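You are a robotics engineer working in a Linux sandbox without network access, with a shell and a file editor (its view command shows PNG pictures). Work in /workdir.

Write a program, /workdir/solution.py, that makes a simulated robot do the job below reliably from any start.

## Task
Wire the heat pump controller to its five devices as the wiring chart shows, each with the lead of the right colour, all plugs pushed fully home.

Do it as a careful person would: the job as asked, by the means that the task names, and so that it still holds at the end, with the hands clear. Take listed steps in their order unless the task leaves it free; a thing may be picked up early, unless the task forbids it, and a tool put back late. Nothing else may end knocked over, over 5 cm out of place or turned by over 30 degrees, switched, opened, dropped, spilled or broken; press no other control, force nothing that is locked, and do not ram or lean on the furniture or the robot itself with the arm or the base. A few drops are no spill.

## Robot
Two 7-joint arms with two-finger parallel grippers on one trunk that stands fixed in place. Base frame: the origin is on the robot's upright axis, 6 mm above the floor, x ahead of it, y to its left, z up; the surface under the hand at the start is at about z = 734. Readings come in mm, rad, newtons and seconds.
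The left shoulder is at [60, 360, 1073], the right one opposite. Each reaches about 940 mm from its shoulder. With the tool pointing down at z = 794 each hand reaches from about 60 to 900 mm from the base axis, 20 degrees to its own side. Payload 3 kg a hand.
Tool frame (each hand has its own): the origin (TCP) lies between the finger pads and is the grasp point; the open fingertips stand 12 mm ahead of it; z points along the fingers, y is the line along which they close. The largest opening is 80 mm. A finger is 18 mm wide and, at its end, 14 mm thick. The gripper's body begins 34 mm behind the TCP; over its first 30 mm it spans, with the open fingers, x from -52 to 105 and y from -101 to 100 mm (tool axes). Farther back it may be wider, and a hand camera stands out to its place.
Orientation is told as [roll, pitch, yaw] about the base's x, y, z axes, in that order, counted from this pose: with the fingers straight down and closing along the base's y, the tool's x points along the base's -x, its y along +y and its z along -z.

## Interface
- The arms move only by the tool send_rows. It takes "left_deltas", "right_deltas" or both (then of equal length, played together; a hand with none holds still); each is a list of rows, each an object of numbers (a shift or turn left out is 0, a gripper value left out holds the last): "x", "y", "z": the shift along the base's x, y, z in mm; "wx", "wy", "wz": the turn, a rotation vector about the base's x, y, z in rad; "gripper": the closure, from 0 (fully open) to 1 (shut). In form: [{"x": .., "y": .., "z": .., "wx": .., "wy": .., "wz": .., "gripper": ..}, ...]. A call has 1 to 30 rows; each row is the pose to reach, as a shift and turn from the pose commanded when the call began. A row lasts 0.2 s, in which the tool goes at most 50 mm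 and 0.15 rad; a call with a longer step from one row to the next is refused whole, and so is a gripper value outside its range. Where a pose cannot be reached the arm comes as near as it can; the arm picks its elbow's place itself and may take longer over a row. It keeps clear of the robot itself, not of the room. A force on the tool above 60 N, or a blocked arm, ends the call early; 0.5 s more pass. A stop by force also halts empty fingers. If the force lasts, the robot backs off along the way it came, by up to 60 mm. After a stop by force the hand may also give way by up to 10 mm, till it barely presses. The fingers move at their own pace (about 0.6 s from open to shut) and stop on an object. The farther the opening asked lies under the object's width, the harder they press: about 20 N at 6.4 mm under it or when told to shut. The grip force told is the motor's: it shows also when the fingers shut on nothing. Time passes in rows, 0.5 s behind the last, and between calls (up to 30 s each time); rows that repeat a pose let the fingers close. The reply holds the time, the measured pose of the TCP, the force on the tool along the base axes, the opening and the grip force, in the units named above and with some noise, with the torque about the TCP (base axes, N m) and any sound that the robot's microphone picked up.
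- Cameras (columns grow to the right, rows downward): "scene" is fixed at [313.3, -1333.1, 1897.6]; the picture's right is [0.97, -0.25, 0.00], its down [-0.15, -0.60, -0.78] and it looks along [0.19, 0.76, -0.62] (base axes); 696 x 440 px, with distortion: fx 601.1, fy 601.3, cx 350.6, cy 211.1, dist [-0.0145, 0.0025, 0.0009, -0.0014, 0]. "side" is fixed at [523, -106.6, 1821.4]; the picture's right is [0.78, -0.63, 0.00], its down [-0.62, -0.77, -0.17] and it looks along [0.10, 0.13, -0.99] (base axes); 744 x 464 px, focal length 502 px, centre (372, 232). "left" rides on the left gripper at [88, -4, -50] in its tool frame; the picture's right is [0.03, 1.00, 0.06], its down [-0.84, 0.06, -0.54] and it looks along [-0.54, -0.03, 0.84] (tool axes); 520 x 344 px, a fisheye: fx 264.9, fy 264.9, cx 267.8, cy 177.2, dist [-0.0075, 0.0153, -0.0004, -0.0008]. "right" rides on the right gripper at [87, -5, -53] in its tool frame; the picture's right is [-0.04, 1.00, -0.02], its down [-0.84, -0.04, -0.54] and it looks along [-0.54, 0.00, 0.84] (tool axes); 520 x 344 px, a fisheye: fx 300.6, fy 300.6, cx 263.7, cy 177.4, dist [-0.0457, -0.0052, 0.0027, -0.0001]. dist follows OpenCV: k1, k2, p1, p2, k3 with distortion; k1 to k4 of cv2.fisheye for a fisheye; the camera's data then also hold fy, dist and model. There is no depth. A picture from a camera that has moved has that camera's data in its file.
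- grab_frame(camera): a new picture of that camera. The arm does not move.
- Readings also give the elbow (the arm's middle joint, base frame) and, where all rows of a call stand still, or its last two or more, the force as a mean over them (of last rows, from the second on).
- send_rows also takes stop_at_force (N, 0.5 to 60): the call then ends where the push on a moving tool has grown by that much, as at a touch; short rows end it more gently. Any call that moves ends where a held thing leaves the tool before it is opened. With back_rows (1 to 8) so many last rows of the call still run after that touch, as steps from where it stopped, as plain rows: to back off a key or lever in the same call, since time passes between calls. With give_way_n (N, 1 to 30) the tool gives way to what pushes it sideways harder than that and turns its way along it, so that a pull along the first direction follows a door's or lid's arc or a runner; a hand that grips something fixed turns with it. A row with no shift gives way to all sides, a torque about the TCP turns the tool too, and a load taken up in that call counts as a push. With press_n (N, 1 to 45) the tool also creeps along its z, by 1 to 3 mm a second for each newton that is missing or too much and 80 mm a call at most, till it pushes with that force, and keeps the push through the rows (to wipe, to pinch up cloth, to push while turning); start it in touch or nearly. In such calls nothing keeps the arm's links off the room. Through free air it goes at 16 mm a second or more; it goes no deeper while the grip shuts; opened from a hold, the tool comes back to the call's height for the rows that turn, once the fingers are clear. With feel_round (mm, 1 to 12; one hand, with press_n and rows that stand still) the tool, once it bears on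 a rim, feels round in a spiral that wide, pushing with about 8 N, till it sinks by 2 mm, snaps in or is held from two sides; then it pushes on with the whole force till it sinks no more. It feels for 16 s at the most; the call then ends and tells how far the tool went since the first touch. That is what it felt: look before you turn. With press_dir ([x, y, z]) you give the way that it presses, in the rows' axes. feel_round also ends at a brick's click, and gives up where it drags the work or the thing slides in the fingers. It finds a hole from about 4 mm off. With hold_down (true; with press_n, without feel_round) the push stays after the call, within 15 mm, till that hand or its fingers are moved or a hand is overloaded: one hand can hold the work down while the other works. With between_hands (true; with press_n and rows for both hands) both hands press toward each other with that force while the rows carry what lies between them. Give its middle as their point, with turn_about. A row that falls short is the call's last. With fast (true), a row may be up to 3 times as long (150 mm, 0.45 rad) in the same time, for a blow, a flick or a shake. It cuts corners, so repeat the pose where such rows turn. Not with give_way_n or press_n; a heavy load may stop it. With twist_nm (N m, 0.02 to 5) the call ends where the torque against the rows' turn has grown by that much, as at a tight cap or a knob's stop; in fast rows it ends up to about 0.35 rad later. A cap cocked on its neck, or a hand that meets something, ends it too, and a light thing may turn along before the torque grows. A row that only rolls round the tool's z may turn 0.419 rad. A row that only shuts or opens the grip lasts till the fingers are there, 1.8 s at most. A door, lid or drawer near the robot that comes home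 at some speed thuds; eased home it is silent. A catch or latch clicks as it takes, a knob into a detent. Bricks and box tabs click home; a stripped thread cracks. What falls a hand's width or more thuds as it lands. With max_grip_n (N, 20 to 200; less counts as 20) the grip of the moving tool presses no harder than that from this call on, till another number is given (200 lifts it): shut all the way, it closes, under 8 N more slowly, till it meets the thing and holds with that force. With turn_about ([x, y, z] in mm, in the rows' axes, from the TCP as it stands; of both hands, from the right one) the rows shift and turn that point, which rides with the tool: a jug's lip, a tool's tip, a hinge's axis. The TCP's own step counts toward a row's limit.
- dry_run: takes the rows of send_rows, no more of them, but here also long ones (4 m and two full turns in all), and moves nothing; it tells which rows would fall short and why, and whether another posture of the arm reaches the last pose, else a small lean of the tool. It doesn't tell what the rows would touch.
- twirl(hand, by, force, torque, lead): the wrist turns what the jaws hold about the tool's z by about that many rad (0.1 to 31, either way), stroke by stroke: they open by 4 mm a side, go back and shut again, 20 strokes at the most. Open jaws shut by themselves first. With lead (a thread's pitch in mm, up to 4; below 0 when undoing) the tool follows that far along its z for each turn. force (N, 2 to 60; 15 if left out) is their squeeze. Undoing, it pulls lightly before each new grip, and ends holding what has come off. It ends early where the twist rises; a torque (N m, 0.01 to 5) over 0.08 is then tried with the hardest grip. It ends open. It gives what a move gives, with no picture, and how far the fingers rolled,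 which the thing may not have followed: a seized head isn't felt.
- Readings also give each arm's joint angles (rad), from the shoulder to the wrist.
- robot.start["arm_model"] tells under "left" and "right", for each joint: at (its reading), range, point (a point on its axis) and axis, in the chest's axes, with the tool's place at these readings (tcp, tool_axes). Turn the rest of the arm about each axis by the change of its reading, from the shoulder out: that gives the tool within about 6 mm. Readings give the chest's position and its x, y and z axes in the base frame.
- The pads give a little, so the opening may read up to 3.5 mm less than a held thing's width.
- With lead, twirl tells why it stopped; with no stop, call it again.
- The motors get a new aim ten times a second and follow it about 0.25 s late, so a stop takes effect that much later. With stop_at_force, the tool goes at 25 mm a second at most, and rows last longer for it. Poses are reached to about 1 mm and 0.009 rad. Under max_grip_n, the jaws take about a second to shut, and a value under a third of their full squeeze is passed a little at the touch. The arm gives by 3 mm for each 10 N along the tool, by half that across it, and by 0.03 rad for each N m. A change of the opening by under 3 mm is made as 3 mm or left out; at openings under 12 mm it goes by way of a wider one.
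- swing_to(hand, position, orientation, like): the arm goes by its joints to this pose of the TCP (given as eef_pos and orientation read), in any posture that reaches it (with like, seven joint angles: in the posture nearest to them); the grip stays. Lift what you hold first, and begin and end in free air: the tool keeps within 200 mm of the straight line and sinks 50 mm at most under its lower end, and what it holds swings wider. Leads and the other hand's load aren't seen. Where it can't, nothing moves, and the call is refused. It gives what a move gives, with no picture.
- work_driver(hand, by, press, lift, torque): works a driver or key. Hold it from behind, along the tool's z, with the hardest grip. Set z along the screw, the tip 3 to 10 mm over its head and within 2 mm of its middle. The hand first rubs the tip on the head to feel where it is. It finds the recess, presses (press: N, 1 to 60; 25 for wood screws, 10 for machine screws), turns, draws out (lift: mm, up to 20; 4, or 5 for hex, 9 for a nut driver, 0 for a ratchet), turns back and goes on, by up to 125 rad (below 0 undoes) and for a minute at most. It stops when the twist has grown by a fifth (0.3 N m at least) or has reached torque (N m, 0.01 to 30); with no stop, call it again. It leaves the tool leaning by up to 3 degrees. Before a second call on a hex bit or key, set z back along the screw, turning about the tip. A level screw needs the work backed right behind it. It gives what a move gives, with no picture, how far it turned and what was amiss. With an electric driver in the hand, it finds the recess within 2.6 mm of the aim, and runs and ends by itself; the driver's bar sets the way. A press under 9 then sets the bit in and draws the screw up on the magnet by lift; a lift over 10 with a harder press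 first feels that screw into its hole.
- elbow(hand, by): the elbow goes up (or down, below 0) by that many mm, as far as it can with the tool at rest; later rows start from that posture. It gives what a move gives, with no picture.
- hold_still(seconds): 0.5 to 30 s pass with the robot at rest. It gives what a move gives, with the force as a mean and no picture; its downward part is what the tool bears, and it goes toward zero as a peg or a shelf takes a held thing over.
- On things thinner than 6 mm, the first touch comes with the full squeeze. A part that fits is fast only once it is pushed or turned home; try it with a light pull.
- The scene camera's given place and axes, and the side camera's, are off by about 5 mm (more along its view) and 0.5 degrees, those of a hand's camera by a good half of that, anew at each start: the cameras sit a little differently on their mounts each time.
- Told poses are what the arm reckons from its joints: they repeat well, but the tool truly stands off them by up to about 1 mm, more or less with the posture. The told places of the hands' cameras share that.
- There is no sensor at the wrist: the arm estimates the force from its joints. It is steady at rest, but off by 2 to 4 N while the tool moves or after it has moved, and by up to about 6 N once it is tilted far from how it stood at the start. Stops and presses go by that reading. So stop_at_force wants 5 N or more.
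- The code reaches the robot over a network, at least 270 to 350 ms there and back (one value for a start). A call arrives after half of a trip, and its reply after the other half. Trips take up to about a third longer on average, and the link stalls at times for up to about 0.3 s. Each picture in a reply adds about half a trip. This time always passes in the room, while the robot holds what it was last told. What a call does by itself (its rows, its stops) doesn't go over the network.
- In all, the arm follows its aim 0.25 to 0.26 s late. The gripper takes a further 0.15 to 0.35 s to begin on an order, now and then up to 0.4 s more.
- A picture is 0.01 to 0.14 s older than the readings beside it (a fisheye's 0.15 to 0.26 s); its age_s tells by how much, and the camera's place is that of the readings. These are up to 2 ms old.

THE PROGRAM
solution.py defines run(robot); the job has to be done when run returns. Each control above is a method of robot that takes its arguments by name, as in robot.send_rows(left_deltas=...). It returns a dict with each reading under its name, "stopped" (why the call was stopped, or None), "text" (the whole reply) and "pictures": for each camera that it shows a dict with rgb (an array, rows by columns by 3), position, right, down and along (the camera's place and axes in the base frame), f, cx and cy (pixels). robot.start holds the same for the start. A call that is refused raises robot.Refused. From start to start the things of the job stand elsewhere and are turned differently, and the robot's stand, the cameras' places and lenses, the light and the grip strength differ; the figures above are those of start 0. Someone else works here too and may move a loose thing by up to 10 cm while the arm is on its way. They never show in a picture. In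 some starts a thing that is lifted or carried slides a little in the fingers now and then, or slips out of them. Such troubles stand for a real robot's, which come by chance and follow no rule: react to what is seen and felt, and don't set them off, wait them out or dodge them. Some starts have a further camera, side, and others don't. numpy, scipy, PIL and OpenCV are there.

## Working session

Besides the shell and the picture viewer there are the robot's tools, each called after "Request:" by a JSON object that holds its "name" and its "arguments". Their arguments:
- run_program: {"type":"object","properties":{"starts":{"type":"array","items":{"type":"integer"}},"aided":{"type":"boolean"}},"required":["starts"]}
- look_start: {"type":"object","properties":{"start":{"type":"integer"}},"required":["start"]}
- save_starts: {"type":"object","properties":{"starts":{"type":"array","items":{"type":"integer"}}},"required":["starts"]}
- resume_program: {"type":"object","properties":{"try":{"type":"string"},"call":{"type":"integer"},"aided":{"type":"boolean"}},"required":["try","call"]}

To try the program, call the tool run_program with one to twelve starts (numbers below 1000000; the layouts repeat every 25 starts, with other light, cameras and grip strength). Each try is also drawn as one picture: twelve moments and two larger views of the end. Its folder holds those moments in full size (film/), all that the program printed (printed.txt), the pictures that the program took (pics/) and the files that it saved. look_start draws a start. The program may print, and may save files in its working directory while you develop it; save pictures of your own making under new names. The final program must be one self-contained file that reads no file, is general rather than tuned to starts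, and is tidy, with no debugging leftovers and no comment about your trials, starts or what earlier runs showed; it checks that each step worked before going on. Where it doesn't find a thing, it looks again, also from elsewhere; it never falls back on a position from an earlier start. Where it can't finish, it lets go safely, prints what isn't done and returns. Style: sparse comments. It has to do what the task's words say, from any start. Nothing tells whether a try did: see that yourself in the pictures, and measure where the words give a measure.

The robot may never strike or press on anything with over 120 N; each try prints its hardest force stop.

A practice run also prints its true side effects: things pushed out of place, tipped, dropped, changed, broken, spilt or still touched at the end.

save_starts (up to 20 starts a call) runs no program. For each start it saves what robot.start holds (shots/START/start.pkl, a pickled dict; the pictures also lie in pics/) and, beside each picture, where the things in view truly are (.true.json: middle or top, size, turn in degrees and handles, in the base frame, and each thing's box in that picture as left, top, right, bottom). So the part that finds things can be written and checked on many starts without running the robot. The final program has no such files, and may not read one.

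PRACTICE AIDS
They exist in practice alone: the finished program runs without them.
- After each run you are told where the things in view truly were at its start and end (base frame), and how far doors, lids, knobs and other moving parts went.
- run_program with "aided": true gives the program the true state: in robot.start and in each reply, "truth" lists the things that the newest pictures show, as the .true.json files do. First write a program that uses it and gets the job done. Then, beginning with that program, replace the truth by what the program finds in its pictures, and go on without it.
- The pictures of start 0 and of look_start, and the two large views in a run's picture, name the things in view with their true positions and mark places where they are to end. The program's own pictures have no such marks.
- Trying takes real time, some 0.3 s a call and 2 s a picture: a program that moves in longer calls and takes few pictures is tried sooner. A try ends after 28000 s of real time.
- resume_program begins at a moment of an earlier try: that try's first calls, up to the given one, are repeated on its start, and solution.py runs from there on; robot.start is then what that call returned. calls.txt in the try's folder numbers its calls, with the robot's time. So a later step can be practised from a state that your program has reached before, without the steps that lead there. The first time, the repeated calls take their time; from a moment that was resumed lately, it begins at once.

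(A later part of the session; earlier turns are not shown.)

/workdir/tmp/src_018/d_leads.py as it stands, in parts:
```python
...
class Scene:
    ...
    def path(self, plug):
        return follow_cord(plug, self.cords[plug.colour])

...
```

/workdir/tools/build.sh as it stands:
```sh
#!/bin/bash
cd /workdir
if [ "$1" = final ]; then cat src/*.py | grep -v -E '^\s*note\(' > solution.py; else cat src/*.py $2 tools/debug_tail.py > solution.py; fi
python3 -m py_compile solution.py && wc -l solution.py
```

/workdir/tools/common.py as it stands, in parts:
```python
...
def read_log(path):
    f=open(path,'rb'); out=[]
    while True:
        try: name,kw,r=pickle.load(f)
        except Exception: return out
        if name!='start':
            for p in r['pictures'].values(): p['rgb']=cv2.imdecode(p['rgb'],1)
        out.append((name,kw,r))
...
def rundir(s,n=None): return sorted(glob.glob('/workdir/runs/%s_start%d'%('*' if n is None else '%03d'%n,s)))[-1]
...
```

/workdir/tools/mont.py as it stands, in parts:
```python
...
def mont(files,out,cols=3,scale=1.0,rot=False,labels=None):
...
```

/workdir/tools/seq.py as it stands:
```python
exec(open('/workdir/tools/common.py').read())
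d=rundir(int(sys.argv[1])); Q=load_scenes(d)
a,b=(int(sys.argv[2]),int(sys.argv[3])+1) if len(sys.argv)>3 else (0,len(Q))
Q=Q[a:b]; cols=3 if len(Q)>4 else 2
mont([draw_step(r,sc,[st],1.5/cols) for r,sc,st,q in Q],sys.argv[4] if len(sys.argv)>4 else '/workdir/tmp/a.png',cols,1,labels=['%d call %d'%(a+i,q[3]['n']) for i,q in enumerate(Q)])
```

Request:
{"name": "run_program", "arguments": {"starts": [100,101,102,103,104,105,106,107,120,121,122,123]}}

```text
start 100: the program ran to its end; ended at 1343 s after 555 calls; force stops 0; side effects: none; picture: runs/018_start100/film.png
truly, at the start (base frame, mm): green lead middle [530.0, 241.0, 736.0]; green plug middle [584.0, 105.0, 741.0], turned -138.0 degrees; green plug middle [580.0, 143.0, 741.0], turned 174.0 degrees; red lead middle [661.0, 204.0, 737.0]; red plug middle [710.0, 67.0, 741.0], turned -143.0 degrees; red plug middle [761.0, 119.0, 741.0], turned -137.0 degrees; yellow lead middle [643.0, -8.0, 737.0]; yellow plug middle [579.0, -122.0, 741.0], turned 156.0 degrees; yellow plug middle [627.0, -149.0, 741.0], turned 161.0 degrees; blue lead middle [716.0, -285.0, 738.0]; blue plug middle [777.0, -150.0, 741.0], turned -17.0 degrees; blue plug middle [797.0, -197.0, 741.0], turned -26.0 degrees; white lead middle [681.0, -369.0, 737.0]; white plug middle [602.0, -262.0, 741.0], turned 11.0 degrees; white plug middle [701.0, -220.0, 742.0], turned 3.0 degrees
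truly, at the end (base frame, mm): green lead middle [696.0, -125.0, 760.0]; green plug middle [770.0, 46.0, 777.0], turned -83.0 degrees; green plug middle [804.0, -275.0, 778.0], turned -84.0 degrees; red lead middle [639.0, 127.0, 752.0]; red plug middle [753.0, 202.0, 777.0], turned -84.0 degrees; red plug middle [765.0, 94.0, 777.0], turned -84.0 degrees; yellow lead middle [694.0, -220.0, 761.0]; yellow plug middle [814.0, -364.0, 777.0], turned -86.0 degrees; yellow plug middle [780.0, -49.0, 778.0], turned -83.0 degrees; blue lead middle [683.0, 150.0, 765.0]; blue plug middle [741.0, 312.0, 778.0], turned -85.0 degrees; blue plug middle [775.0, -1.0, 777.0], turned -86.0 degrees; white lead middle [663.0, -169.0, 751.0]; white plug middle [785.0, -97.0, 777.0], turned -84.0 degrees; white plug middle [794.0, -191.0, 778.0], turned -83.0 degrees

start 101: the program ran to its end; ended at 1315 s after 582 calls; force stops 0; side effects: hp green lead a on the floor; hp green lead b on the floor; picture: runs/018_start101/film.png
truly, at the start (base frame, mm): green lead middle [543.0, 404.0, 744.0]; green plug middle [548.0, 268.0, 748.0], turned -168.0 degrees; green plug middle [561.0, 273.0, 748.0], turned -168.0 degrees; red lead middle [630.0, 222.0, 744.0]; red plug middle [630.0, 86.0, 748.0], turned -170.0 degrees; red plug middle [674.0, 93.0, 748.0], turned -170.0 degrees; yellow lead middle [568.0, 70.0, 744.0]; yellow plug middle [540.0, -61.0, 748.0], turned -177.0 degrees; yellow plug middle [601.0, -67.0, 748.0], turned -168.0 degrees; blue lead middle [686.0, -136.0, 744.0]; blue plug middle [649.0, -5.0, 748.0], turned 7.0 degrees; blue plug middle [693.0, 0.0, 748.0], turned 7.0 degrees; white lead middle [590.0, -271.0, 744.0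]; white plug middle [588.0, -128.0, 748.0], turned 2.0 degrees; white plug middle [626.0, -150.0, 748.0], turned 11.0 degrees
truly, at the end (base frame, mm): green lead middle [421.0, 56.0, 6.0]; green plug middle [293.0, 116.0, 9.0], turned -139.0 degrees; green plug middle [371.0, 193.0, 8.0], turned -150.0 degrees; red lead middle [606.0, 235.0, 763.0]; red plug middle [731.0, 189.0, 785.0], turned -87.0 degrees; red plug middle [724.0, 296.0, 785.0], turned -85.0 degrees; yellow lead middle [650.0, -121.0, 763.0]; yellow plug middle [763.0, -272.0, 785.0], turned -87.0 degrees; yellow plug middle [741.0, 43.0, 785.0], turned -86.0 degrees; blue lead middle [637.0, 240.0, 770.0]; blue plug middle [738.0, 92.0, 785.0], turned -87.0 degrees; blue plug middle [716.0, 405.0, 785.0], turned -85.0 degrees; white lead middle [711.0, -31.0, 780.0]; white plug middle [751.0, -98.0, 785.0], turned 95.0 degrees; white plug middle [744.0, -6.0, 785.0], turned -86.0 degrees

start 102: the program ran to its end; ended at 982 s after 404 calls; force stops 0; side effects: none; picture: runs/018_start102/film.png
truly, at the start (base frame, mm): green lead middle [652.0, 209.0, 746.0]; green plug middle [585.0, 92.0, 750.0], turned 159.0 degrees; green plug middle [653.0, 71.0, 750.0], turned -179.0 degrees; red lead middle [669.0, -3.0, 746.0]; red plug middle [665.0, -137.0, 750.0], turned 170.0 degrees; red plug middle [733.0, -124.0, 750.0], turned -151.0 degrees; yellow lead middle [613.0, -56.0, 746.0]; yellow plug middle [597.0, -187.0, 750.0], turned -179.0 degrees; yellow plug middle [614.0, -181.0, 750.0], turned 171.0 degrees; blue lead middle [711.0, -343.0, 746.0]; blue plug middle [687.0, -230.0, 750.0], turned -18.0 degrees; blue plug middle [710.0, -196.0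, 750.0], turned 20.0 degrees; white lead middle [600.0, -512.0, 746.0]; white plug middle [544.0, -384.0, 750.0], turned 15.0 degrees; white plug middle [620.0, -376.0, 750.0], turned 11.0 degrees
truly, at the end (base frame, mm): green lead middle [672.0, -254.0, 764.0]; green plug middle [756.0, -428.0, 786.0], turned -96.0 degrees; green plug middle [787.0, -109.0, 785.0], turned -95.0 degrees; red lead middle [676.0, 3.0, 759.0]; red plug middle [802.0, 49.0, 785.0], turned -96.0 degrees; red plug middle [791.0, -62.0, 785.0], turned -96.0 degrees; yellow lead middle [660.0, -350.0, 764.0]; yellow plug middle [747.0, -518.0, 785.0], turned -96.0 degrees; yellow plug middle [778.0, -201.0, 785.0], turned -95.0 degrees; blue lead middle [711.0, 10.0, 768.0]; blue plug middle [782.0, -154.0, 785.0], turned -99.0 degrees; blue plug middle [813.0, 159.0, 785.0], turned -95.0 degrees; white lead middle [647.0, -301.0, 759.0]; white plug middle [764.0, -344.0, 785.0], turned -96.0 degrees; white plug middle [773.0, -248.0, 785.0], turned -96.0 degrees

start 103: the program ran to its end; ended at 1067 s after 441 calls; force stops 0; side effects: none; picture: runs/018_start103/film.png
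truly, at the start (base frame, mm): green lead middle [601.0, 308.0, 735.0]; green plug middle [622.0, 171.0, 740.0], turned -151.0 degrees; green plug middle [696.0, 206.0, 740.0], turned -135.0 degrees; red lead middle [755.0, 165.0, 735.0]; red plug middle [710.0, 53.0, 740.0], turned -171.0 degrees; red plug middle [736.0, 22.0, 740.0], turned 164.0 degrees; yellow lead middle [668.0, -78.0, 739.0]; yellow plug middle [690.0, -185.0, 740.0], turned 165.0 degrees; yellow plug middle [732.0, -196.0, 740.0], turned 165.0 degrees; blue lead middle [642.0, -164.0, 736.0]; blue plug middle [668.0, -30.0, 740.0], turned -20.0 degrees; blue plug middle [709.0, -45.0, 740.0], turned -20.0 degrees; white lead middle [579.0, -290.0, 735.0]; white plug middle [585.0, -154.0, 740.0], turned -12.0 degrees; white plug middle [629.0, -163.0, 740.0], turned -12.0 degrees; leak-finder spray middle [877.0, -450.0, 826.0], turned -115.0 degrees
truly, at the end (base frame, mm): green lead middle [662.0, -78.0, 753.0]; green plug middle [744.0, -255.0, 777.0], turned -97.0 degrees; green plug middle [777.0, 67.0, 777.0], turned -96.0 degrees; red lead middle [667.0, 181.0, 753.0]; red plug middle [782.0, 117.0, 776.0], turned -97.0 degrees; red plug middle [793.0, 222.0, 777.0], turned -96.0 degrees; yellow lead middle [667.0, -177.0, 764.0]; yellow plug middle [767.0, -30.0, 777.0], turned -96.0 degrees; yellow plug middle [734.0, -344.0, 777.0], turned -96.0 degrees; blue lead middle [693.0, 168.0, 754.0]; blue plug middle [804.0, 332.0, 777.0], turned -95.0 degrees; blue plug middle [772.0, 19.0, 777.0], turned -96.0 degrees; white lead middle [633.0, -119.0, 749.0]; white plug middle [752.0, -170.0, 776.0], turned -96.0 degrees; white plug middle [762.0, -79.0, 776.0], turned -95.0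 degrees

start 104: the program ran to its end; ended at 1151 s after 477 calls; force stops 0; side effects: none; picture: runs/018_start104/film.png
truly, at the start (base frame, mm): green lead middle [576.0, 330.0, 746.0]; green plug middle [583.0, 187.0, 750.0], turned -164.0 degrees; green plug middle [610.0, 212.0, 750.0], turned 173.0 degrees; red lead middle [752.0, 137.0, 746.0]; red plug middle [709.0, 39.0, 750.0], turned 175.0 degrees; red plug middle [740.0, -8.0, 751.0], turned 118.0 degrees; yellow lead middle [645.0, 2.0, 746.0]; yellow plug middle [581.0, -107.0, 750.0], turned 130.0 degrees; yellow plug middle [663.0, -140.0, 750.0], turned 175.0 degrees; blue lead middle [724.0, -270.0, 746.0]; blue plug middle [686.0, -151.0, 750.0], turned 1.0 degrees; blue plug middle [735.0, -125.0, 750.0], turned 7.0 degrees; white lead middle [613.0, -375.0, 749.0]; white plug middle [607.0, -285.0, 750.0], turned 46.0 degrees; white plug middle [648.0, -237.0, 751.0], turned -22.0 degrees
truly, at the end (base frame, mm): green lead middle [694.0, -114.0, 771.0]; green plug middle [782.0, 48.0, 785.0], turned -88.0 degrees; green plug middle [788.0, -274.0, 785.0], turned -90.0 degrees; red lead middle [699.0, 194.0, 770.0]; red plug middle [779.0, 206.0, 786.0], turned -89.0 degrees; red plug middle [781.0, 94.0, 785.0], turned -85.0 degrees; yellow lead middle [688.0, -216.0, 769.0]; yellow plug middle [790.0, -364.0, 786.0], turned -90.0 degrees; yellow plug middle [784.0, -46.0, 786.0], turned -89.0 degrees; blue lead middle [723.0, 131.0, 789.0]; blue plug middle [777.0, 316.0, 786.0], turned -92.0 degrees; blue plug middle [783.0, 1.0, 784.0], turned -93.0 degrees; white lead middle [683.0, -99.0, 761.0]; white plug middle [787.0, -189.0, 785.0], turned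 -89.0 degrees; white plug middle [785.0, -92.0, 786.0], turned -89.0 degrees

start 105: the program ran to its end; ended at 1113 s after 463 calls; force stops 0; side effects: none; picture: runs/018_start105/film.png
truly, at the start (base frame, mm): green lead middle [681.0, 317.0, 743.0]; green plug middle [626.0, 221.0, 748.0], turned 176.0 degrees; green plug middle [571.0, 227.0, 748.0], turned 142.0 degrees; red lead middle [701.0, 125.0, 743.0]; red plug middle [707.0, -23.0, 748.0], turned 154.0 degrees; red plug middle [702.0, 33.0, 748.0], turned 144.0 degrees; yellow lead middle [582.0, 43.0, 743.0]; yellow plug middle [578.0, -94.0, 748.0], turned 178.0 degrees; yellow plug middle [642.0, -80.0, 748.0], turned -158.0 degrees; blue lead middle [753.0, -221.0, 743.0]; blue plug middle [706.0, -120.0, 748.0], turned 20.0 degrees; blue plug middle [719.0, -71.0, 748.0], turned 30.0 degrees; white lead middle [718.0, -401.0, 743.0]; white plug middle [639.0, -291.0, 748.0], turned 61.0 degrees; white plug middle [690.0, -273.0, 748.0], turned 5.0 degrees
truly, at the end (base frame, mm): green lead middle [688.0, -90.0, 764.0]; green plug middle [788.0, -263.0, 785.0], turned -88.0 degrees; green plug middle [774.0, 61.0, 784.0], turned -88.0 degrees; red lead middle [684.0, 87.0, 764.0]; red plug middle [772.0, 110.0, 785.0], turned -87.0 degrees; red plug middle [768.0, 217.0, 785.0], turned -87.0 degrees; yellow lead middle [682.0, -200.0, 762.0]; yellow plug middle [792.0, -352.0, 785.0], turned -88.0 degrees; yellow plug middle [779.0, -37.0, 785.0], turned -87.0 degrees; blue lead middle [667.0, 167.0, 764.0]; blue plug middle [763.0, 327.0, 785.0], turned -87.0 degrees; blue plug middle [776.0, 12.0, 786.0], turned -87.0 degrees; white lead middle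 [655.0, -124.0, 755.0]; white plug middle [781.0, -86.0, 785.0], turned -87.0 degrees; white plug middle [785.0, -178.0, 785.0], turned -87.0 degrees

start 106: the program ran to its end; ended at 1062 s after 426 calls; force stops 0; side effects: none; picture: runs/018_start106/film.png
truly, at the start (base frame, mm): green lead middle [659.0, 252.0, 746.0]; green plug middle [546.0, 187.0, 750.0], turned 129.0 degrees; green plug middle [589.0, 123.0, 750.0], turned 134.0 degrees; red lead middle [719.0, 113.0, 746.0]; red plug middle [654.0, -8.0, 750.0], turned 160.0 degrees; red plug middle [717.0, -25.0, 750.0], turned 172.0 degrees; yellow lead middle [559.0, 25.0, 746.0]; yellow plug middle [605.0, -103.0, 750.0], turned -151.0 degrees; yellow plug middle [643.0, -82.0, 750.0], turned -151.0 degrees; blue lead middle [705.0, -298.0, 746.0]; blue plug middle [743.0, -163.0, 750.0], turned -30.0 degrees; blue plug middle [760.0, -186.0, 750.0], turned -34.0 degrees; white lead middle [690.0, -344.0, 747.0]; white plug middle [567.0, -306.0, 750.0], turned 37.0 degrees; white plug middle [623.0, -200.0, 750.0], turned 47.0 degrees; spray can middle [951.0, 253.0, 843.0], turned 67.0 degrees
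truly, at the end (base frame, mm): green lead middle [682.0, -196.0, 774.0]; green plug middle [759.0, -32.0, 786.0], turned -88.0 degrees; green plug middle [764.0, -355.0, 787.0], turned -90.0 degrees; red lead middle [635.0, 70.0, 762.0]; red plug middle [757.0, 125.0, 786.0], turned -88.0 degrees; red plug middle [758.0, 16.0, 787.0], turned -89.0 degrees; yellow lead middle [699.0, -250.0, 782.0]; yellow plug middle [761.0, -128.0, 786.0], turned -89.0 degrees; yellow plug middle [766.0, -444.0, 787.0], turned -90.0 degrees; blue lead middle [682.0, 43.0, 795.0]; blue plug middle [760.0, -80.0, 786.0], turned -88.0 degrees; blue plug middle [755.0, 235.0, 787.0], turned -89.0 degrees; white lead middle [638.0, -229.0, 761.0]; white plug middle [763.0, -270.0, 786.0], turned -89.0 degrees; white plug middle [762.0, -176.0, 787.0], turned -89.0 degrees

start 107: the program ran to its end; ended at 1181 s after 503 calls; force stops 0; side effects: none; picture: runs/018_start107/film.png
truly, at the start (base frame, mm): green lead middle [658.0, 319.0, 733.0]; green plug middle [578.0, 215.0, 737.0], turned 157.0 degrees; green plug middle [628.0, 183.0, 737.0], turned -174.0 degrees; red lead middle [722.0, 202.0, 733.0]; red plug middle [636.0, 78.0, 737.0], turned 149.0 degrees; red plug middle [739.0, 78.0, 737.0], turned 136.0 degrees; yellow lead middle [564.0, 39.0, 732.0]; yellow plug middle [567.0, -99.0, 737.0], turned -168.0 degrees; yellow plug middle [638.0, -79.0, 737.0], turned -143.0 degrees; blue lead middle [732.0, -145.0, 733.0]; blue plug middle [681.0, -22.0, 737.0], turned 26.0 degrees; blue plug middle [735.0, -7.0, 737.0], turned 24.0 degrees; white lead middle [538.0, -407.0, 732.0]; white plug middle [541.0, -261.0, 737.0], turned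 -16.0 degrees; white plug middle [604.0, -295.0, 737.0], turned -1.0 degrees; spray can middle [962.0, 226.0, 830.0], turned 140.0 degrees
truly, at the end (base frame, mm): green lead middle [684.0, -129.0, 761.0]; green plug middle [776.0, 29.0, 774.0], turned -93.0 degrees; green plug middle [759.0, -294.0, 774.0], turned -93.0 degrees; red lead middle [659.0, 132.0, 749.0]; red plug middle [784.0, 185.0, 774.0], turned -93.0 degrees; red plug middle [779.0, 78.0, 774.0], turned -93.0 degrees; yellow lead middle [664.0, -224.0, 755.0]; yellow plug middle [754.0, -384.0, 774.0], turned -93.0 degrees; yellow plug middle [771.0, -69.0, 774.0], turned -93.0 degrees; blue lead middle [702.0, 146.0, 762.0]; blue plug middle [772.0, -19.0, 774.0], turned -95.0 degrees; blue plug middle [790.0, 295.0, 774.0], turned -93.0 degrees; white lead middle [642.0, -151.0, 747.0]; white plug middle [763.0, -210.0, 774.0], turned -93.0 degrees; white plug middle [768.0, -117.0, 774.0], turned -93.0 degrees

start 120: the program ran to its end; ended at 1057 s after 448 calls; force stops 1, the hardest at 60 N; side effects: none; picture: runs/018_start120/film.png
truly, at the start (base frame, mm): green lead middle [577.0, 324.0, 750.0]; green plug middle [628.0, 197.0, 755.0], turned -150.0 degrees; green plug middle [666.0, 220.0, 755.0], turned -151.0 degrees; red lead middle [654.0, 270.0, 751.0]; red plug middle [704.0, 143.0, 755.0], turned -147.0 degrees; red plug middle [743.0, 165.0, 755.0], turned -147.0 degrees; yellow lead middle [577.0, -18.0, 751.0]; yellow plug middle [578.0, -150.0, 755.0], turned -168.0 degrees; yellow plug middle [637.0, -148.0, 755.0], turned -163.0 degrees; blue lead middle [742.0, -165.0, 751.0]; blue plug middle [703.0, -34.0, 755.0], turned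 7.0 degrees; blue plug middle [746.0, -28.0, 755.0], turned 7.0 degrees; white lead middle [673.0, -359.0, 751.0]; white plug middle [566.0, -257.0, 755.0], turned 33.0 degrees; white plug middle [650.0, -228.0, 755.0], turned 36.0 degrees
truly, at the end (base frame, mm): green lead middle [686.0, -97.0, 775.0]; green plug middle [780.0, 54.0, 793.0], turned -90.0 degrees; green plug middle [778.0, -270.0, 792.0], turned -90.0 degrees; red lead middle [682.0, 121.0, 793.0]; red plug middle [781.0, 104.0, 792.0], turned -90.0 degrees; red plug middle [781.0, 210.0, 792.0], turned -90.0 degrees; yellow lead middle [684.0, -189.0, 776.0]; yellow plug middle [778.0, -360.0, 792.0], turned -91.0 degrees; yellow plug middle [780.0, -45.0, 793.0], turned -90.0 degrees; blue lead middle [687.0, 158.0, 788.0]; blue plug middle [780.0, 5.0, 793.0], turned -91.0 degrees; blue plug middle [782.0, 320.0, 792.0], turned -90.0 degrees; white lead middle [655.0, -143.0, 766.0]; white plug middle [779.0, -185.0, 792.0], turned -90.0 degrees; white plug middle [779.0, -94.0, 793.0], turned -90.0 degrees

start 121: the program ran to its end; ended at 924 s after 387 calls; force stops 0; side effects: none; picture: runs/018_start121/film.png
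truly, at the start (base frame, mm): green lead middle [567.0, 410.0, 743.0]; green plug middle [543.0, 268.0, 748.0], turned 174.0 degrees; green plug middle [608.0, 290.0, 748.0], turned 172.0 degrees; red lead middle [733.0, 276.0, 743.0]; red plug middle [674.0, 170.0, 748.0], turned -179.0 degrees; red plug middle [736.0, 126.0, 748.0], turned -178.0 degrees; yellow lead middle [571.0, 155.0, 744.0]; yellow plug middle [622.0, 44.0, 748.0], turned 174.0 degrees; yellow plug middle [576.0, 19.0, 748.0], turned -152.0 degrees; blue lead middle [691.0, -137.0, 743.0]; blue plug middle [709.0, -3.0, 748.0], turned -17.0 degrees; blue plug middle [751.0, -16.0, 748.0], turned -17.0 degrees; white lead middle [707.0, -231.0, 744.0]; white plug middle [701.0, -95.0, 748.0], turned 0.0 degrees; white plug middle [759.0, -110.0, 748.0], turned -42.0 degrees; spray can middle [821.0, 595.0, 841.0], turned 109.0 degrees
truly, at the end (base frame, mm): green lead middle [679.0, 4.0, 782.0]; green plug middle [773.0, 145.0, 782.0], turned -91.0 degrees; green plug middle [774.0, -176.0, 784.0], turned -94.0 degrees; red lead middle [702.0, 182.0, 771.0]; red plug middle [773.0, 192.0, 783.0], turned -90.0 degrees; red plug middle [772.0, 303.0, 783.0], turned -88.0 degrees; yellow lead middle [695.0, -107.0, 772.0]; yellow plug middle [773.0, 52.0, 783.0], turned -90.0 degrees; yellow plug middle [774.0, -266.0, 783.0], turned -91.0 degrees; blue lead middle [682.0, 251.0, 770.0]; blue plug middle [773.0, 99.0, 783.0], turned -91.0 degrees; blue plug middle [772.0, 413.0, 783.0], turned -87.0 degrees; white lead middle [646.0, -62.0, 759.0]; white plug middle [773.0, 5.0, 782.0], turned -90.0 degrees; white plug middle [774.0, -92.0, 784.0], turned -90.0 degrees; spray can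 middle [821.0, 595.0, 841.0], turned 109.0 degrees

start 122: the program ran to its end; ended at 1266 s after 539 calls; force stops 0; side effects: none; picture: runs/018_start122/film.png
truly, at the start (base frame, mm): green lead middle [717.0, 368.0, 739.0]; green plug middle [608.0, 278.0, 742.0], turned 129.0 degrees; green plug middle [605.0, 330.0, 743.0], turned 93.0 degrees; red lead middle [701.0, 184.0, 740.0]; red plug middle [694.0, 120.0, 742.0], turned 140.0 degrees; red plug middle [716.0, 36.0, 743.0], turned 170.0 degrees; yellow lead middle [507.0, 56.0, 722.0]; yellow plug middle [563.0, -89.0, 743.0], turned -151.0 degrees; yellow plug middle [611.0, 5.0, 742.0], turned -130.0 degrees; blue lead middle [681.0, -200.0, 738.0]; blue plug middle [720.0, -54.0, 742.0], turned -6.0 degrees; blue plug middle [753.0, -114.0, 742.0], turned -10.0 degrees; white lead middle [599.0, -306.0, 738.0]; white plug middle [513.0, -205.0, 742.0], turned 21.0 degrees; white plug middle [600.0, -159.0, 742.0], turned -2.0 degrees; leak-finder spray middle [848.0, -478.0, 829.0], turned -66.0 degrees
truly, at the end (base frame, mm): green lead middle [662.0, -68.0, 766.0]; green plug middle [733.0, -241.0, 778.0], turned 55.0 degrees; green plug middle [756.0, 80.0, 778.0], turned -92.0 degrees; red lead middle [646.0, 207.0, 754.0]; red plug middle [768.0, 238.0, 778.0], turned -94.0 degrees; red plug middle [760.0, 128.0, 778.0], turned -94.0 degrees; yellow lead middle [635.0, -160.0, 760.0]; yellow plug middle [727.0, -330.0, 778.0], turned -95.0 degrees; yellow plug middle [749.0, -13.0, 779.0], turned -97.0 degrees; blue lead middle [678.0, 202.0, 768.0]; blue plug middle [776.0, 348.0, 778.0], turned 86.0 degrees; blue plug middle [753.0, 34.0, 778.0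], turned 85.0 degrees; white lead middle [621.0, -109.0, 752.0]; white plug middle [738.0, -155.0, 777.0], turned -95.0 degrees; white plug middle [746.0, -61.0, 778.0], turned -94.0 degrees; leak-finder spray middle [848.0, -478.0, 829.0], turned -66.0 degrees

start 123: the program ran to its end; ended at 1179 s after 483 calls; force stops 0; side effects: none; picture: runs/018_start123/film.png
truly, at the start (base frame, mm): green lead middle [523.0, 304.0, 741.0]; green plug middle [559.0, 171.0, 748.0], turned -132.0 degrees; green plug middle [629.0, 214.0, 749.0], turned -153.0 degrees; red lead middle [640.0, 161.0, 745.0]; red plug middle [683.0, 33.0, 749.0], turned -151.0 degrees; red plug middle [727.0, 53.0, 749.0], turned -147.0 degrees; yellow lead middle [669.0, 116.0, 745.0]; yellow plug middle [584.0, 9.0, 748.0], turned 153.0 degrees; yellow plug middle [623.0, -12.0, 748.0], turned 151.0 degrees; blue lead middle [701.0, -239.0, 744.0]; blue plug middle [658.0, -116.0, 748.0], turned 2.0 degrees; blue plug middle [683.0, -101.0, 748.0], turned 9.0 degrees; white lead middle [583.0, -365.0, 744.0]; white plug middle [562.0, -228.0, 748.0], turned 16.0 degrees; white plug middle [603.0, -236.0, 748.0], turned 6.0 degrees
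truly, at the end (base frame, mm): green lead middle [662.0, -101.0, 767.0]; green plug middle [762.0, -257.0, 785.0], turned -89.0 degrees; green plug middle [755.0, 66.0, 785.0], turned -89.0 degrees; red lead middle [684.0, 81.0, 786.0]; red plug middle [751.0, 221.0, 785.0], turned -85.0 degrees; red plug middle [754.0, 113.0, 785.0], turned 94.0 degrees; yellow lead middle [690.0, -152.0, 778.0]; yellow plug middle [757.0, -31.0, 785.0], turned -88.0 degrees; yellow plug middle [764.0, -347.0, 785.0], turned -89.0 degrees; blue lead middle [704.0, 144.0, 777.0]; blue plug middle [755.0, 17.0, 784.0], turned -88.0 degrees; blue plug middle [749.0, 332.0, 785.0], turned -87.0 degrees; white lead middle [705.0, -29.0, 780.0]; white plug middle [760.0, -171.0, 785.0], turned -93.0 degrees; white plug middle [758.0, -79.0, 785.0], turned -89.0 degrees
```

```bash
cd /workdir; tools/brief.sh 18 101; tools/brief.sh 18 100 102 103 104 105 106 107 120 121 122 123 | grep -E '==|<|push|haul'; grep -c caught runs/018*/out.txt | tr '\n' ' '; python3 tools/seq.py 101 0 6
```

```text
== runs/018_start101
0 @38 0+10 y(222,-133,7,-92) R plug 9 c0.9/0.9 o28 w13.3 n6 1.1:31
1 @67 1+9 r(122,6,6,-82) L plug 2 c0.5/0.5 o24 w13.3 n6 2.4:28
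2 @97 2+8 r(68,-4,7,-46) L plug 1 c1.3/1.3 o33 w13.3 n6 2.2:27
3 @126 3+7 b(109,-95,7,92) R plug 4 c0.9/0.9 o28 w12.9 n5 1.3:20
4 @154 4+6 b(34,-42,7,-4) L plug 0 c1.3/1.3 o28 w13.3 n5 0.5:24
5 @183 5+5 g(193,194,7,-81) L lay_ L38 c1.5/3.4 o13 w2.7 <thud>
6 @221 5+3 y(141,-161,7,30) R plug 5 c0.4/0.4 o24 w13.3 n6 2.4:27
7 @259 6+2 w(143,-238,7,95) R lay_ L86 c-0.1/2.1 o25 w1.7
8 @288 6+2 w(218,-251,8,-183) R plug 6 c1.0/1.2 o33 w13.3 <missed> n5 -1.4:31
9 @329 7+1 w(137,107,8,95) L lay_ L62 c-0.0/2.1 o25 w1.7
10 @358 7+1 w(104,12,17,83) L lay_ L86 c0.1/2.3 o25 w1.7 <thud>
11 @387 7+1 w(130,243,16,170) L lay_ L62 c0.0/3.4 o25 w2.0
12 @416 7+1 w(105,114,19,-177) L lay_ L86 c0.1/3.5 o25 w1.7
13 @446 7+1 w(100,66,16,93) R lay_ L74 c1.2/6.1 o33 w1.7
14 @476 7+1 w(157,54,7,75) R lay_ L38 c0.1/2.3 o25 w1.7
15 @505 7+1 w(143,85,16,138) R plug 7 c2.9/2.9 o24 w13.3 n5 -0.5:27
16 @544 8+0 <FAILED>
17 @562 8+0 <FAILED>
18 @580 8+0 wgripped
== runs/018_start100
0 @38 0+10 y(220,-93,8,-120) R plug 9 c1.4/1.4 o41 w13.2 <missed> n7 -1.3:46
1 @71 1+9 w(214,-244,7,94) R plug 6 c0.4/0.4 o24 w13.0 <missed> n5 -1.7:28
6 @209 5+5 b(108,-83,9,61) R plug 4 c0.6/0.6 o24 w13.0 n5 -2.9:38 <regrip> n14 -2.0:45 <regrip> n7 -1.7:52 <missed> <stopped> n6 -2.0:38 <regrip> n8 -1.7:51 <FAILED>
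10 @358 6+4 b(134,-93,7,-47) L plug 0 c0.9/0.9 o24 w13.0 <missed> n5 -5.0:37 <regrip> n12 -4.0:48 <missed> <stopped> n7 -0.8:35
11 @417 7+3 w(61,-236,6,59) R plug 7 c1.3/1.3 o41 w13.2 <missed> n7 -1.7:49
== runs/018_start102
== runs/018_start103
== runs/018_start104
6 @204 5+5 b(115,-154,7,90) R lay_ L44 c1.6/3.9 o33e38 w1.8 <thud>
7 @224 5+5 b(56,-140,7,-54) R plug 4 c1.5/1.5 o41 w12.5 <thud> n4 -3.0:9 <missed> <stopped> n5 -4.7:39 <regrip> n9 -1.0:50 <FAILED>
12 @390 8+2 g(141,197,6,62) R plug 8 c2.2/2.2 o41 w12.5 n7 1.3:44 <regrip> n4 3.2:25
13 @427 9+1 b(124,-23,24,175) R lay_ L62 c-0.0/2.1 o25 w2.5 <thud>
== runs/018_start105
== runs/018_start106
10 @311 7+3 y(98,39,6,-7) R plug 9 c3.7/3.7 o33e40 w13.2 <missed> n5 -1.0:33
== runs/018_start107
16 @431 9+1 b(29,72,14,40) L lay_ L110 c3.1/6.5 o25 w3.6 <stopped> <stopped> <FAILED>
== runs/018_start120
14 @396 9+1 y(21,-365,44,0) R haul L308 c-0.1/6.9 o25 <stopped> <touched early> w1.9
== runs/018_start121
== runs/018_start122
0 @38 0+10 w(234,-260,7,114) R plug 7 c0.4/0.4 o24 w12.8 <missed> <stopped> n2 -0.7:5
7 @223 5+5 b(9,-160,9,20) R lay_ L74 c2.0/4.5 o25e38 w0.0 <FAILED>
12 @368 7+2 g(20,47,43,0) L haul L224 c0.2/9.4 o25 w2.7
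== runs/018_start123
3 @127 3+7 r(25,205,44,-0) L push 1 c0.1/0.1 o20 w5.4 n9 -3.7:47 <FAILED>
4 @152 3+7 r(24,205,44,-0) L push 1 c1.6/1.6 o20 w5.1 n6 -2.9:32
11 @321 6+4 y(191,-12,7,-130) R lay_ L38 c11.1/13.3 o13 w3.1 <stopped> <stopped> <FAILED>
runs/018_start100/out.txt:0 runs/018_start101/out.txt:0 runs/018_start102/out.txt:0 runs/018_start103/out.txt:0 runs/018_start104/out.txt:0 runs/018_start105/out.txt:0 runs/018_start106/out.txt:0 runs/018_start107/out.txt:0 runs/018_start120/out.txt:0 runs/018_start121/out.txt:0 runs/018_start122/out.txt:0 runs/018_start123/out.txt:0 
```

View /workdir/tmp/a.png

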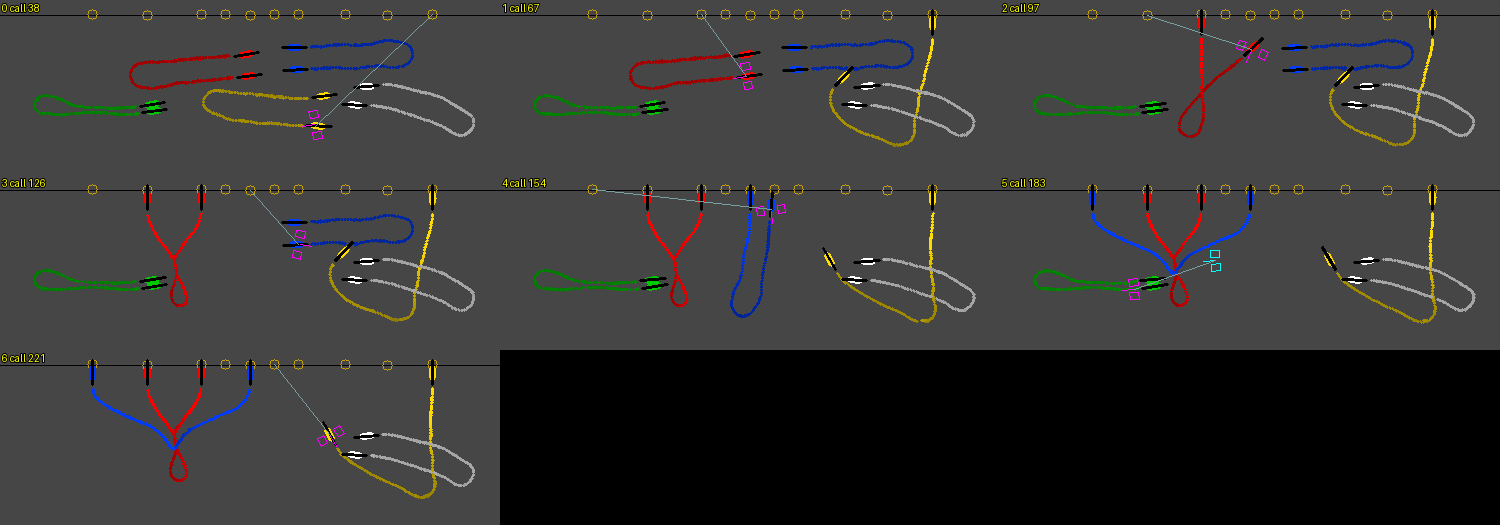

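```bash
cd /workdir && awk '/STEP 4 /,/STEP 6 /' runs/018_start101/out.txt | grep -v -E 'jackfit| at ' | cut -c1-200; ls runs/018_start101/film; sed -n '183,200p' runs/018_start101/calls.txt | tr '\n' ';'; cat tools/trace.py; cat tools/resume.py
```

```text
[156 28s]   pre-grasp score 1.18 [-1.  0.  0.]
[158 28s]   down [ 0.47 -0.19  0.01 -0.    0.    0.01] [ 0.3 -1.7  0.2] 28.2
[159 28s]   gripped 13.3
[164 28s] inhand 0.82 [ 0.3  -0.82  0.36] 0.5 [-0.3 -2.1 -0.6]
      [168] ['heard: snap']
[174 28s]   done
[183 32s] options gL32:3.6/5.1 gL38:3.4/-0.5 yP0.4/1.3 wP0.5/1.6 wP1.9/2.1
[187 32s]   down [ 0.81  0.19  4.33  0.01  0.   -0.  ] [-4.2  0.7 12.4] 12.6
[188 32s]   gripped 2.7
      [191] ['heard: thud, thud']
[194 32s]   done
[221 39s] options yP0.4/1.3 wP1.9/2.1 wP0.5/1.6
00_0s.png
01_36s.png
02_100s.png
03_128s.png
04_190s.png
05_279s.png
06_418s.png
07_586s.png
08_818s.png
09_959s.png
10_1126s.png
11_1315s.png
183 442.0 s grab_frame;184 449.6 s send_rows;185 450.0 s grab_frame;186 452.5 s send_rows;187 454.8 s send_rows;188 456.8 s send_rows;189 471.0 s send_rows;190 474.1 s send_rows;191 476.0 s send_rows;192 477.9 s send_rows;193 480.0 s send_rows;194 485.8 s send_rows;195 489.7 s send_rows;196 490.1 s grab_frame;197 490.6 s grab_frame;198 493.1 s send_rows;199 493.5 s grab_frame;200 494.1 s grab_frame;# trace.py RUN START hand colour a b : per call TCP, force and true plug poses in row frame
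exec(open('/workdir/tools/common.py').read())
n,s=map(int,sys.argv[1:3]); d=rundir(s,n); L=read_log(d+'/log.pkl'); row=load_scenes(d)[0][0]; B=np.c_[row.normal,-row.right,UP]
args=sys.argv[3:]
F=lambda p,k=0:' '.join('%.*f'%(k,x) for x in (row.gap(np.array(p)),row.side(np.array(p)),p[2]-row.table))
while args:
    h,c,a,b=args[:4]; args=args[4:]; h={'L':'left','R':'right'}[h]; print('--',s,c)
    for k in range(int(a),int(b)+1):
        name,kw,r=L[k]
        if name=='grab_frame': continue
        tcp=np.array(r[h+'_eef_pos']); T=sorted([t for t in r.get('truth',[]) if t['name']==c+' plug'],key=lambda t:np.linalg.norm(t['centre']-tcp))
        j=row.jacks[np.linalg.norm(row.jacks-tcp,axis=1).argmin()]; near=T and np.linalg.norm(T[0]['centre']-j)<45 and T[0]['centre'][2]>row.table+30
        P=lambda t:'y%d t%d'%(np.degrees(wrap(np.radians(t['yaw']+90)-row.yaw)),t['tilt']-90)
        if near: print(k,'rel',*((T[0]['centre']-j)@B).round(1),P(T[0]),'tcp',*((tcp-j)@B).round(1),'F',*(r[h+'_wrist_force']@B).round(0),'T',*(r[h+'_ft_torque']@B).round(1),r.get('heard',''))
        else: print(k,'tcp',F(tcp),'y%d'%np.degrees(r[h+'_orientation'][2]-row.yaw),'w',r[h+'_grip_width'],'F%.0f'%np.linalg.norm(r[h+'_wrist_force']),'|',' | '.join(F(t['centre'])+' '+P(t) for t in T),r.get('heard',''))
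# python3 tools/resume.py RUN START STEP [MAXSTEPS] -> builds solution.py that continues before that step's look; prints the call
exec(open('/workdir/tools/common.py').read())
n,s,i=map(int,sys.argv[1:4]); d=rundir(s,n); Q=pickle.load(open(d+'/scenes.pkl','rb')); q=Q[i]
L=read_log(d+'/log.pkl'); k=q['n']
open('/workdir/tmp/resume_extra.py','w').write('''

def _work(self):
    self.row=Row(np.array(%r)); self.row.depth=%r; self.wiring=%r
    self.arms.mounts={h:np.array(m) for h,m in %r.items()}; self.seated=set(%r)
    self.seat_readings={j:[] for j in self.seated}
Job.survey=_work
MOST_STEPS=%s
'''%(q['jacks'].tolist(),q['depth'],q['wiring'],{h:m.tolist() for h,m in q['mounts'].items()},list(q.get('seated',q['plugged'])),sys.argv[4] if len(sys.argv)>4 else 30))
os.system('/workdir/tools/build.sh debug tmp/resume_extra.py'); print(d,'call',k)
```

```bash
cd /workdir && cat > tools/rewatch.py <<'E'
# rewatch.py RUN S a b [rows per part]: builds a solution that repeats calls a+1..b in parts with pictures (resume at a)
exec(open('/workdir/tools/common.py').read())
n,s,a,b=map(int,sys.argv[1:5]); m=int(sys.argv[5]) if len(sys.argv)>5 else 5
L=read_log(rundir(s,n)+'/log.pkl'); calls=[kw for name,kw,r in L[a+1:b+1] if name=='send_rows']
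open('/workdir/solution.py','w').write('''
import numpy as np, cv2
from scipy.spatial.transform import Rotation as R
CALLS=%r
def run(robot):
    k=0; out=open('out.txt','w')
    for kw in CALLS:
        keys=[q for q in kw if q.endswith('deltas')]; n=len(kw[keys[0]])
        for f in range(0,n,%d):
            part=dict(kw)
            for q in keys:
                z=kw[q][f-1] if f else dict(x=0,y=0,z=0,wx=0,wy=0,wz=0); W=lambda r:R.from_rotvec([r['wx'],r['wy'],r['wz']])
                part[q]=[{**r,**{c:r[c]-z[c] for c in 'xyz'},**dict(zip(('wx','wy','wz'),map(float,(W(r)*W(z).inv()).as_rotvec())))} for r in kw[q][f:f+%d]]
            r=robot.send_rows(**part); h=keys[0][:-7]
            g=robot.grab_frame(camera='scene'); cv2.imwrite('s%%02d.png'%%k,g['pictures']['scene']['rgb'][...,::-1])
            g=robot.grab_frame(camera=h); cv2.imwrite('h%%02d.png'%%k,g['pictures'][h]['rgb'][...,::-1])
            print(k,r[h+'_eef_pos'],r[h+'_grip_width'],r.get('heard'),[(t['name'],np.round(t['centre']).tolist()) for t in g.get('truth',[]) if 'plug' in t['name']],file=out,flush=True); k+=1
'''%(calls,m,m))
E
python3 tools/rewatch.py 18 101 188 191 4
```

```text
(no output)
```

Request:
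{"name": "resume_program", "arguments": {"try": "runs/018_start101", "call": 188, "aided": true}}

```text
start 101: the program ran to its end; ended at 490 s after 24 calls; force stops 0; side effects: hp green lead a is still touched; picture: runs/019_start101/film.png
truly, at the start (base frame, mm): green lead middle [543.0, 404.0, 744.0]; green plug middle [548.0, 268.0, 748.0], turned -168.0 degrees; green plug middle [561.0, 273.0, 748.0], turned -168.0 degrees; red lead middle [630.0, 222.0, 744.0]; red plug middle [630.0, 86.0, 748.0], turned -170.0 degrees; red plug middle [674.0, 93.0, 748.0], turned -170.0 degrees; yellow lead middle [568.0, 70.0, 744.0]; yellow plug middle [540.0, -61.0, 748.0], turned -177.0 degrees; yellow plug middle [601.0, -67.0, 748.0], turned -168.0 degrees; blue lead middle [686.0, -136.0, 744.0]; blue plug middle [649.0, -5.0, 748.0], turned 7.0 degrees; blue plug middle [693.0, 0.0, 748.0], turned 7.0 degrees; white lead middle [590.0, -271.0, 744.0]; white plug middle [588.0, -128.0, 748.0], turned 2.0 degrees; white plug middle [626.0, -150.0, 748.0], turned 11.0 degrees
truly, at the end (base frame, mm): green lead middle [490.0, 164.0, 602.0]; green plug middle [594.0, 127.0, 750.0], turned -27.0 degrees; green plug middle [502.0, 162.0, 364.0], turned -21.0 degrees; red lead middle [607.0, 231.0, 762.0]; red plug middle [731.0, 189.0, 785.0], turned -87.0 degrees; red plug middle [724.0, 296.0, 785.0], turned -86.0 degrees; yellow lead middle [590.0, -231.0, 753.0]; yellow plug middle [763.0, -273.0, 785.0], turned -86.0 degrees; yellow plug middle [626.0, -75.0, 749.0], turned -57.0 degrees; blue lead middle [635.0, 241.0, 774.0]; blue plug middle [738.0, 91.0, 785.0], turned -86.0 degrees; blue plug middle [716.0,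 405.0, 785.0], turned -85.0 degrees; white lead middle [590.0, -271.0, 744.0]; white plug middle [588.0, -128.0, 748.0], turned 2.0 degrees; white plug middle [626.0, -150.0, 748.0], turned 11.0 degrees; liquid receiver middle [944.0, 401.0, 821.0], turned -17.0 degrees
```

```bash
cd /workdir; python3 - <<'E'
import re,sys,cv2,glob
sys.path.insert(0,'tools'); from mont import mont
for l in open('runs/019_start101/out.txt'):
    print(l.split('[(')[0], re.findall(r"'green plug', (\[.*?\])",l))
fs=sorted(glob.glob('runs/019_start101/s??.png'))
ims=[cv2.imread(f)[...,::-1] for f in fs]
print(ims[0].shape,len(ims))
hs=[cv2.imread(f)[...,::-1] for f in sorted(glob.glob('runs/019_start101/h??.png'))]
mont(hs,'tmp/a.png',4,0.75)
E
```

```text
0 [539.0, 309.6, 837.0] 2.7 None  ['[544.0, 267.0, 824.0]', '[558.0, 257.0, 748.0]']
1 [553.5, 270.7, 878.1] 2.7 None  ['[559.0, 229.0, 866.0]', '[559.0, 255.0, 748.0]']
2 [582.4, 194.8, 878.4] 2.7 None  ['[587.0, 152.0, 866.0]', '[559.0, 255.0, 748.0]']
3 [610.9, 118.7, 878.4] 2.7 None  ['[615.0, 76.0, 868.0]', '[559.0, 255.0, 748.0]']
4 [611.5, 120.2, 826.6] 2.7 None  ['[615.0, 78.0, 815.0]', '[443.0, 274.0, 480.0]']
5 [608.0, 141.0, 791.3] 2.7 None  ['[611.0, 98.0, 780.0]', '[454.0, 219.0, 448.0]']
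6 [607.0, 150.9, 767.7] 2.7 None  ['[610.0, 108.0, 757.0]', '[505.0, 172.0, 444.0]']
7 [607.1, 150.9, 767.8] 19.7 None  ['[595.0, 127.0, 750.0]', '[455.0, 183.0, 365.0]']
(440, 696, 3) 8
```

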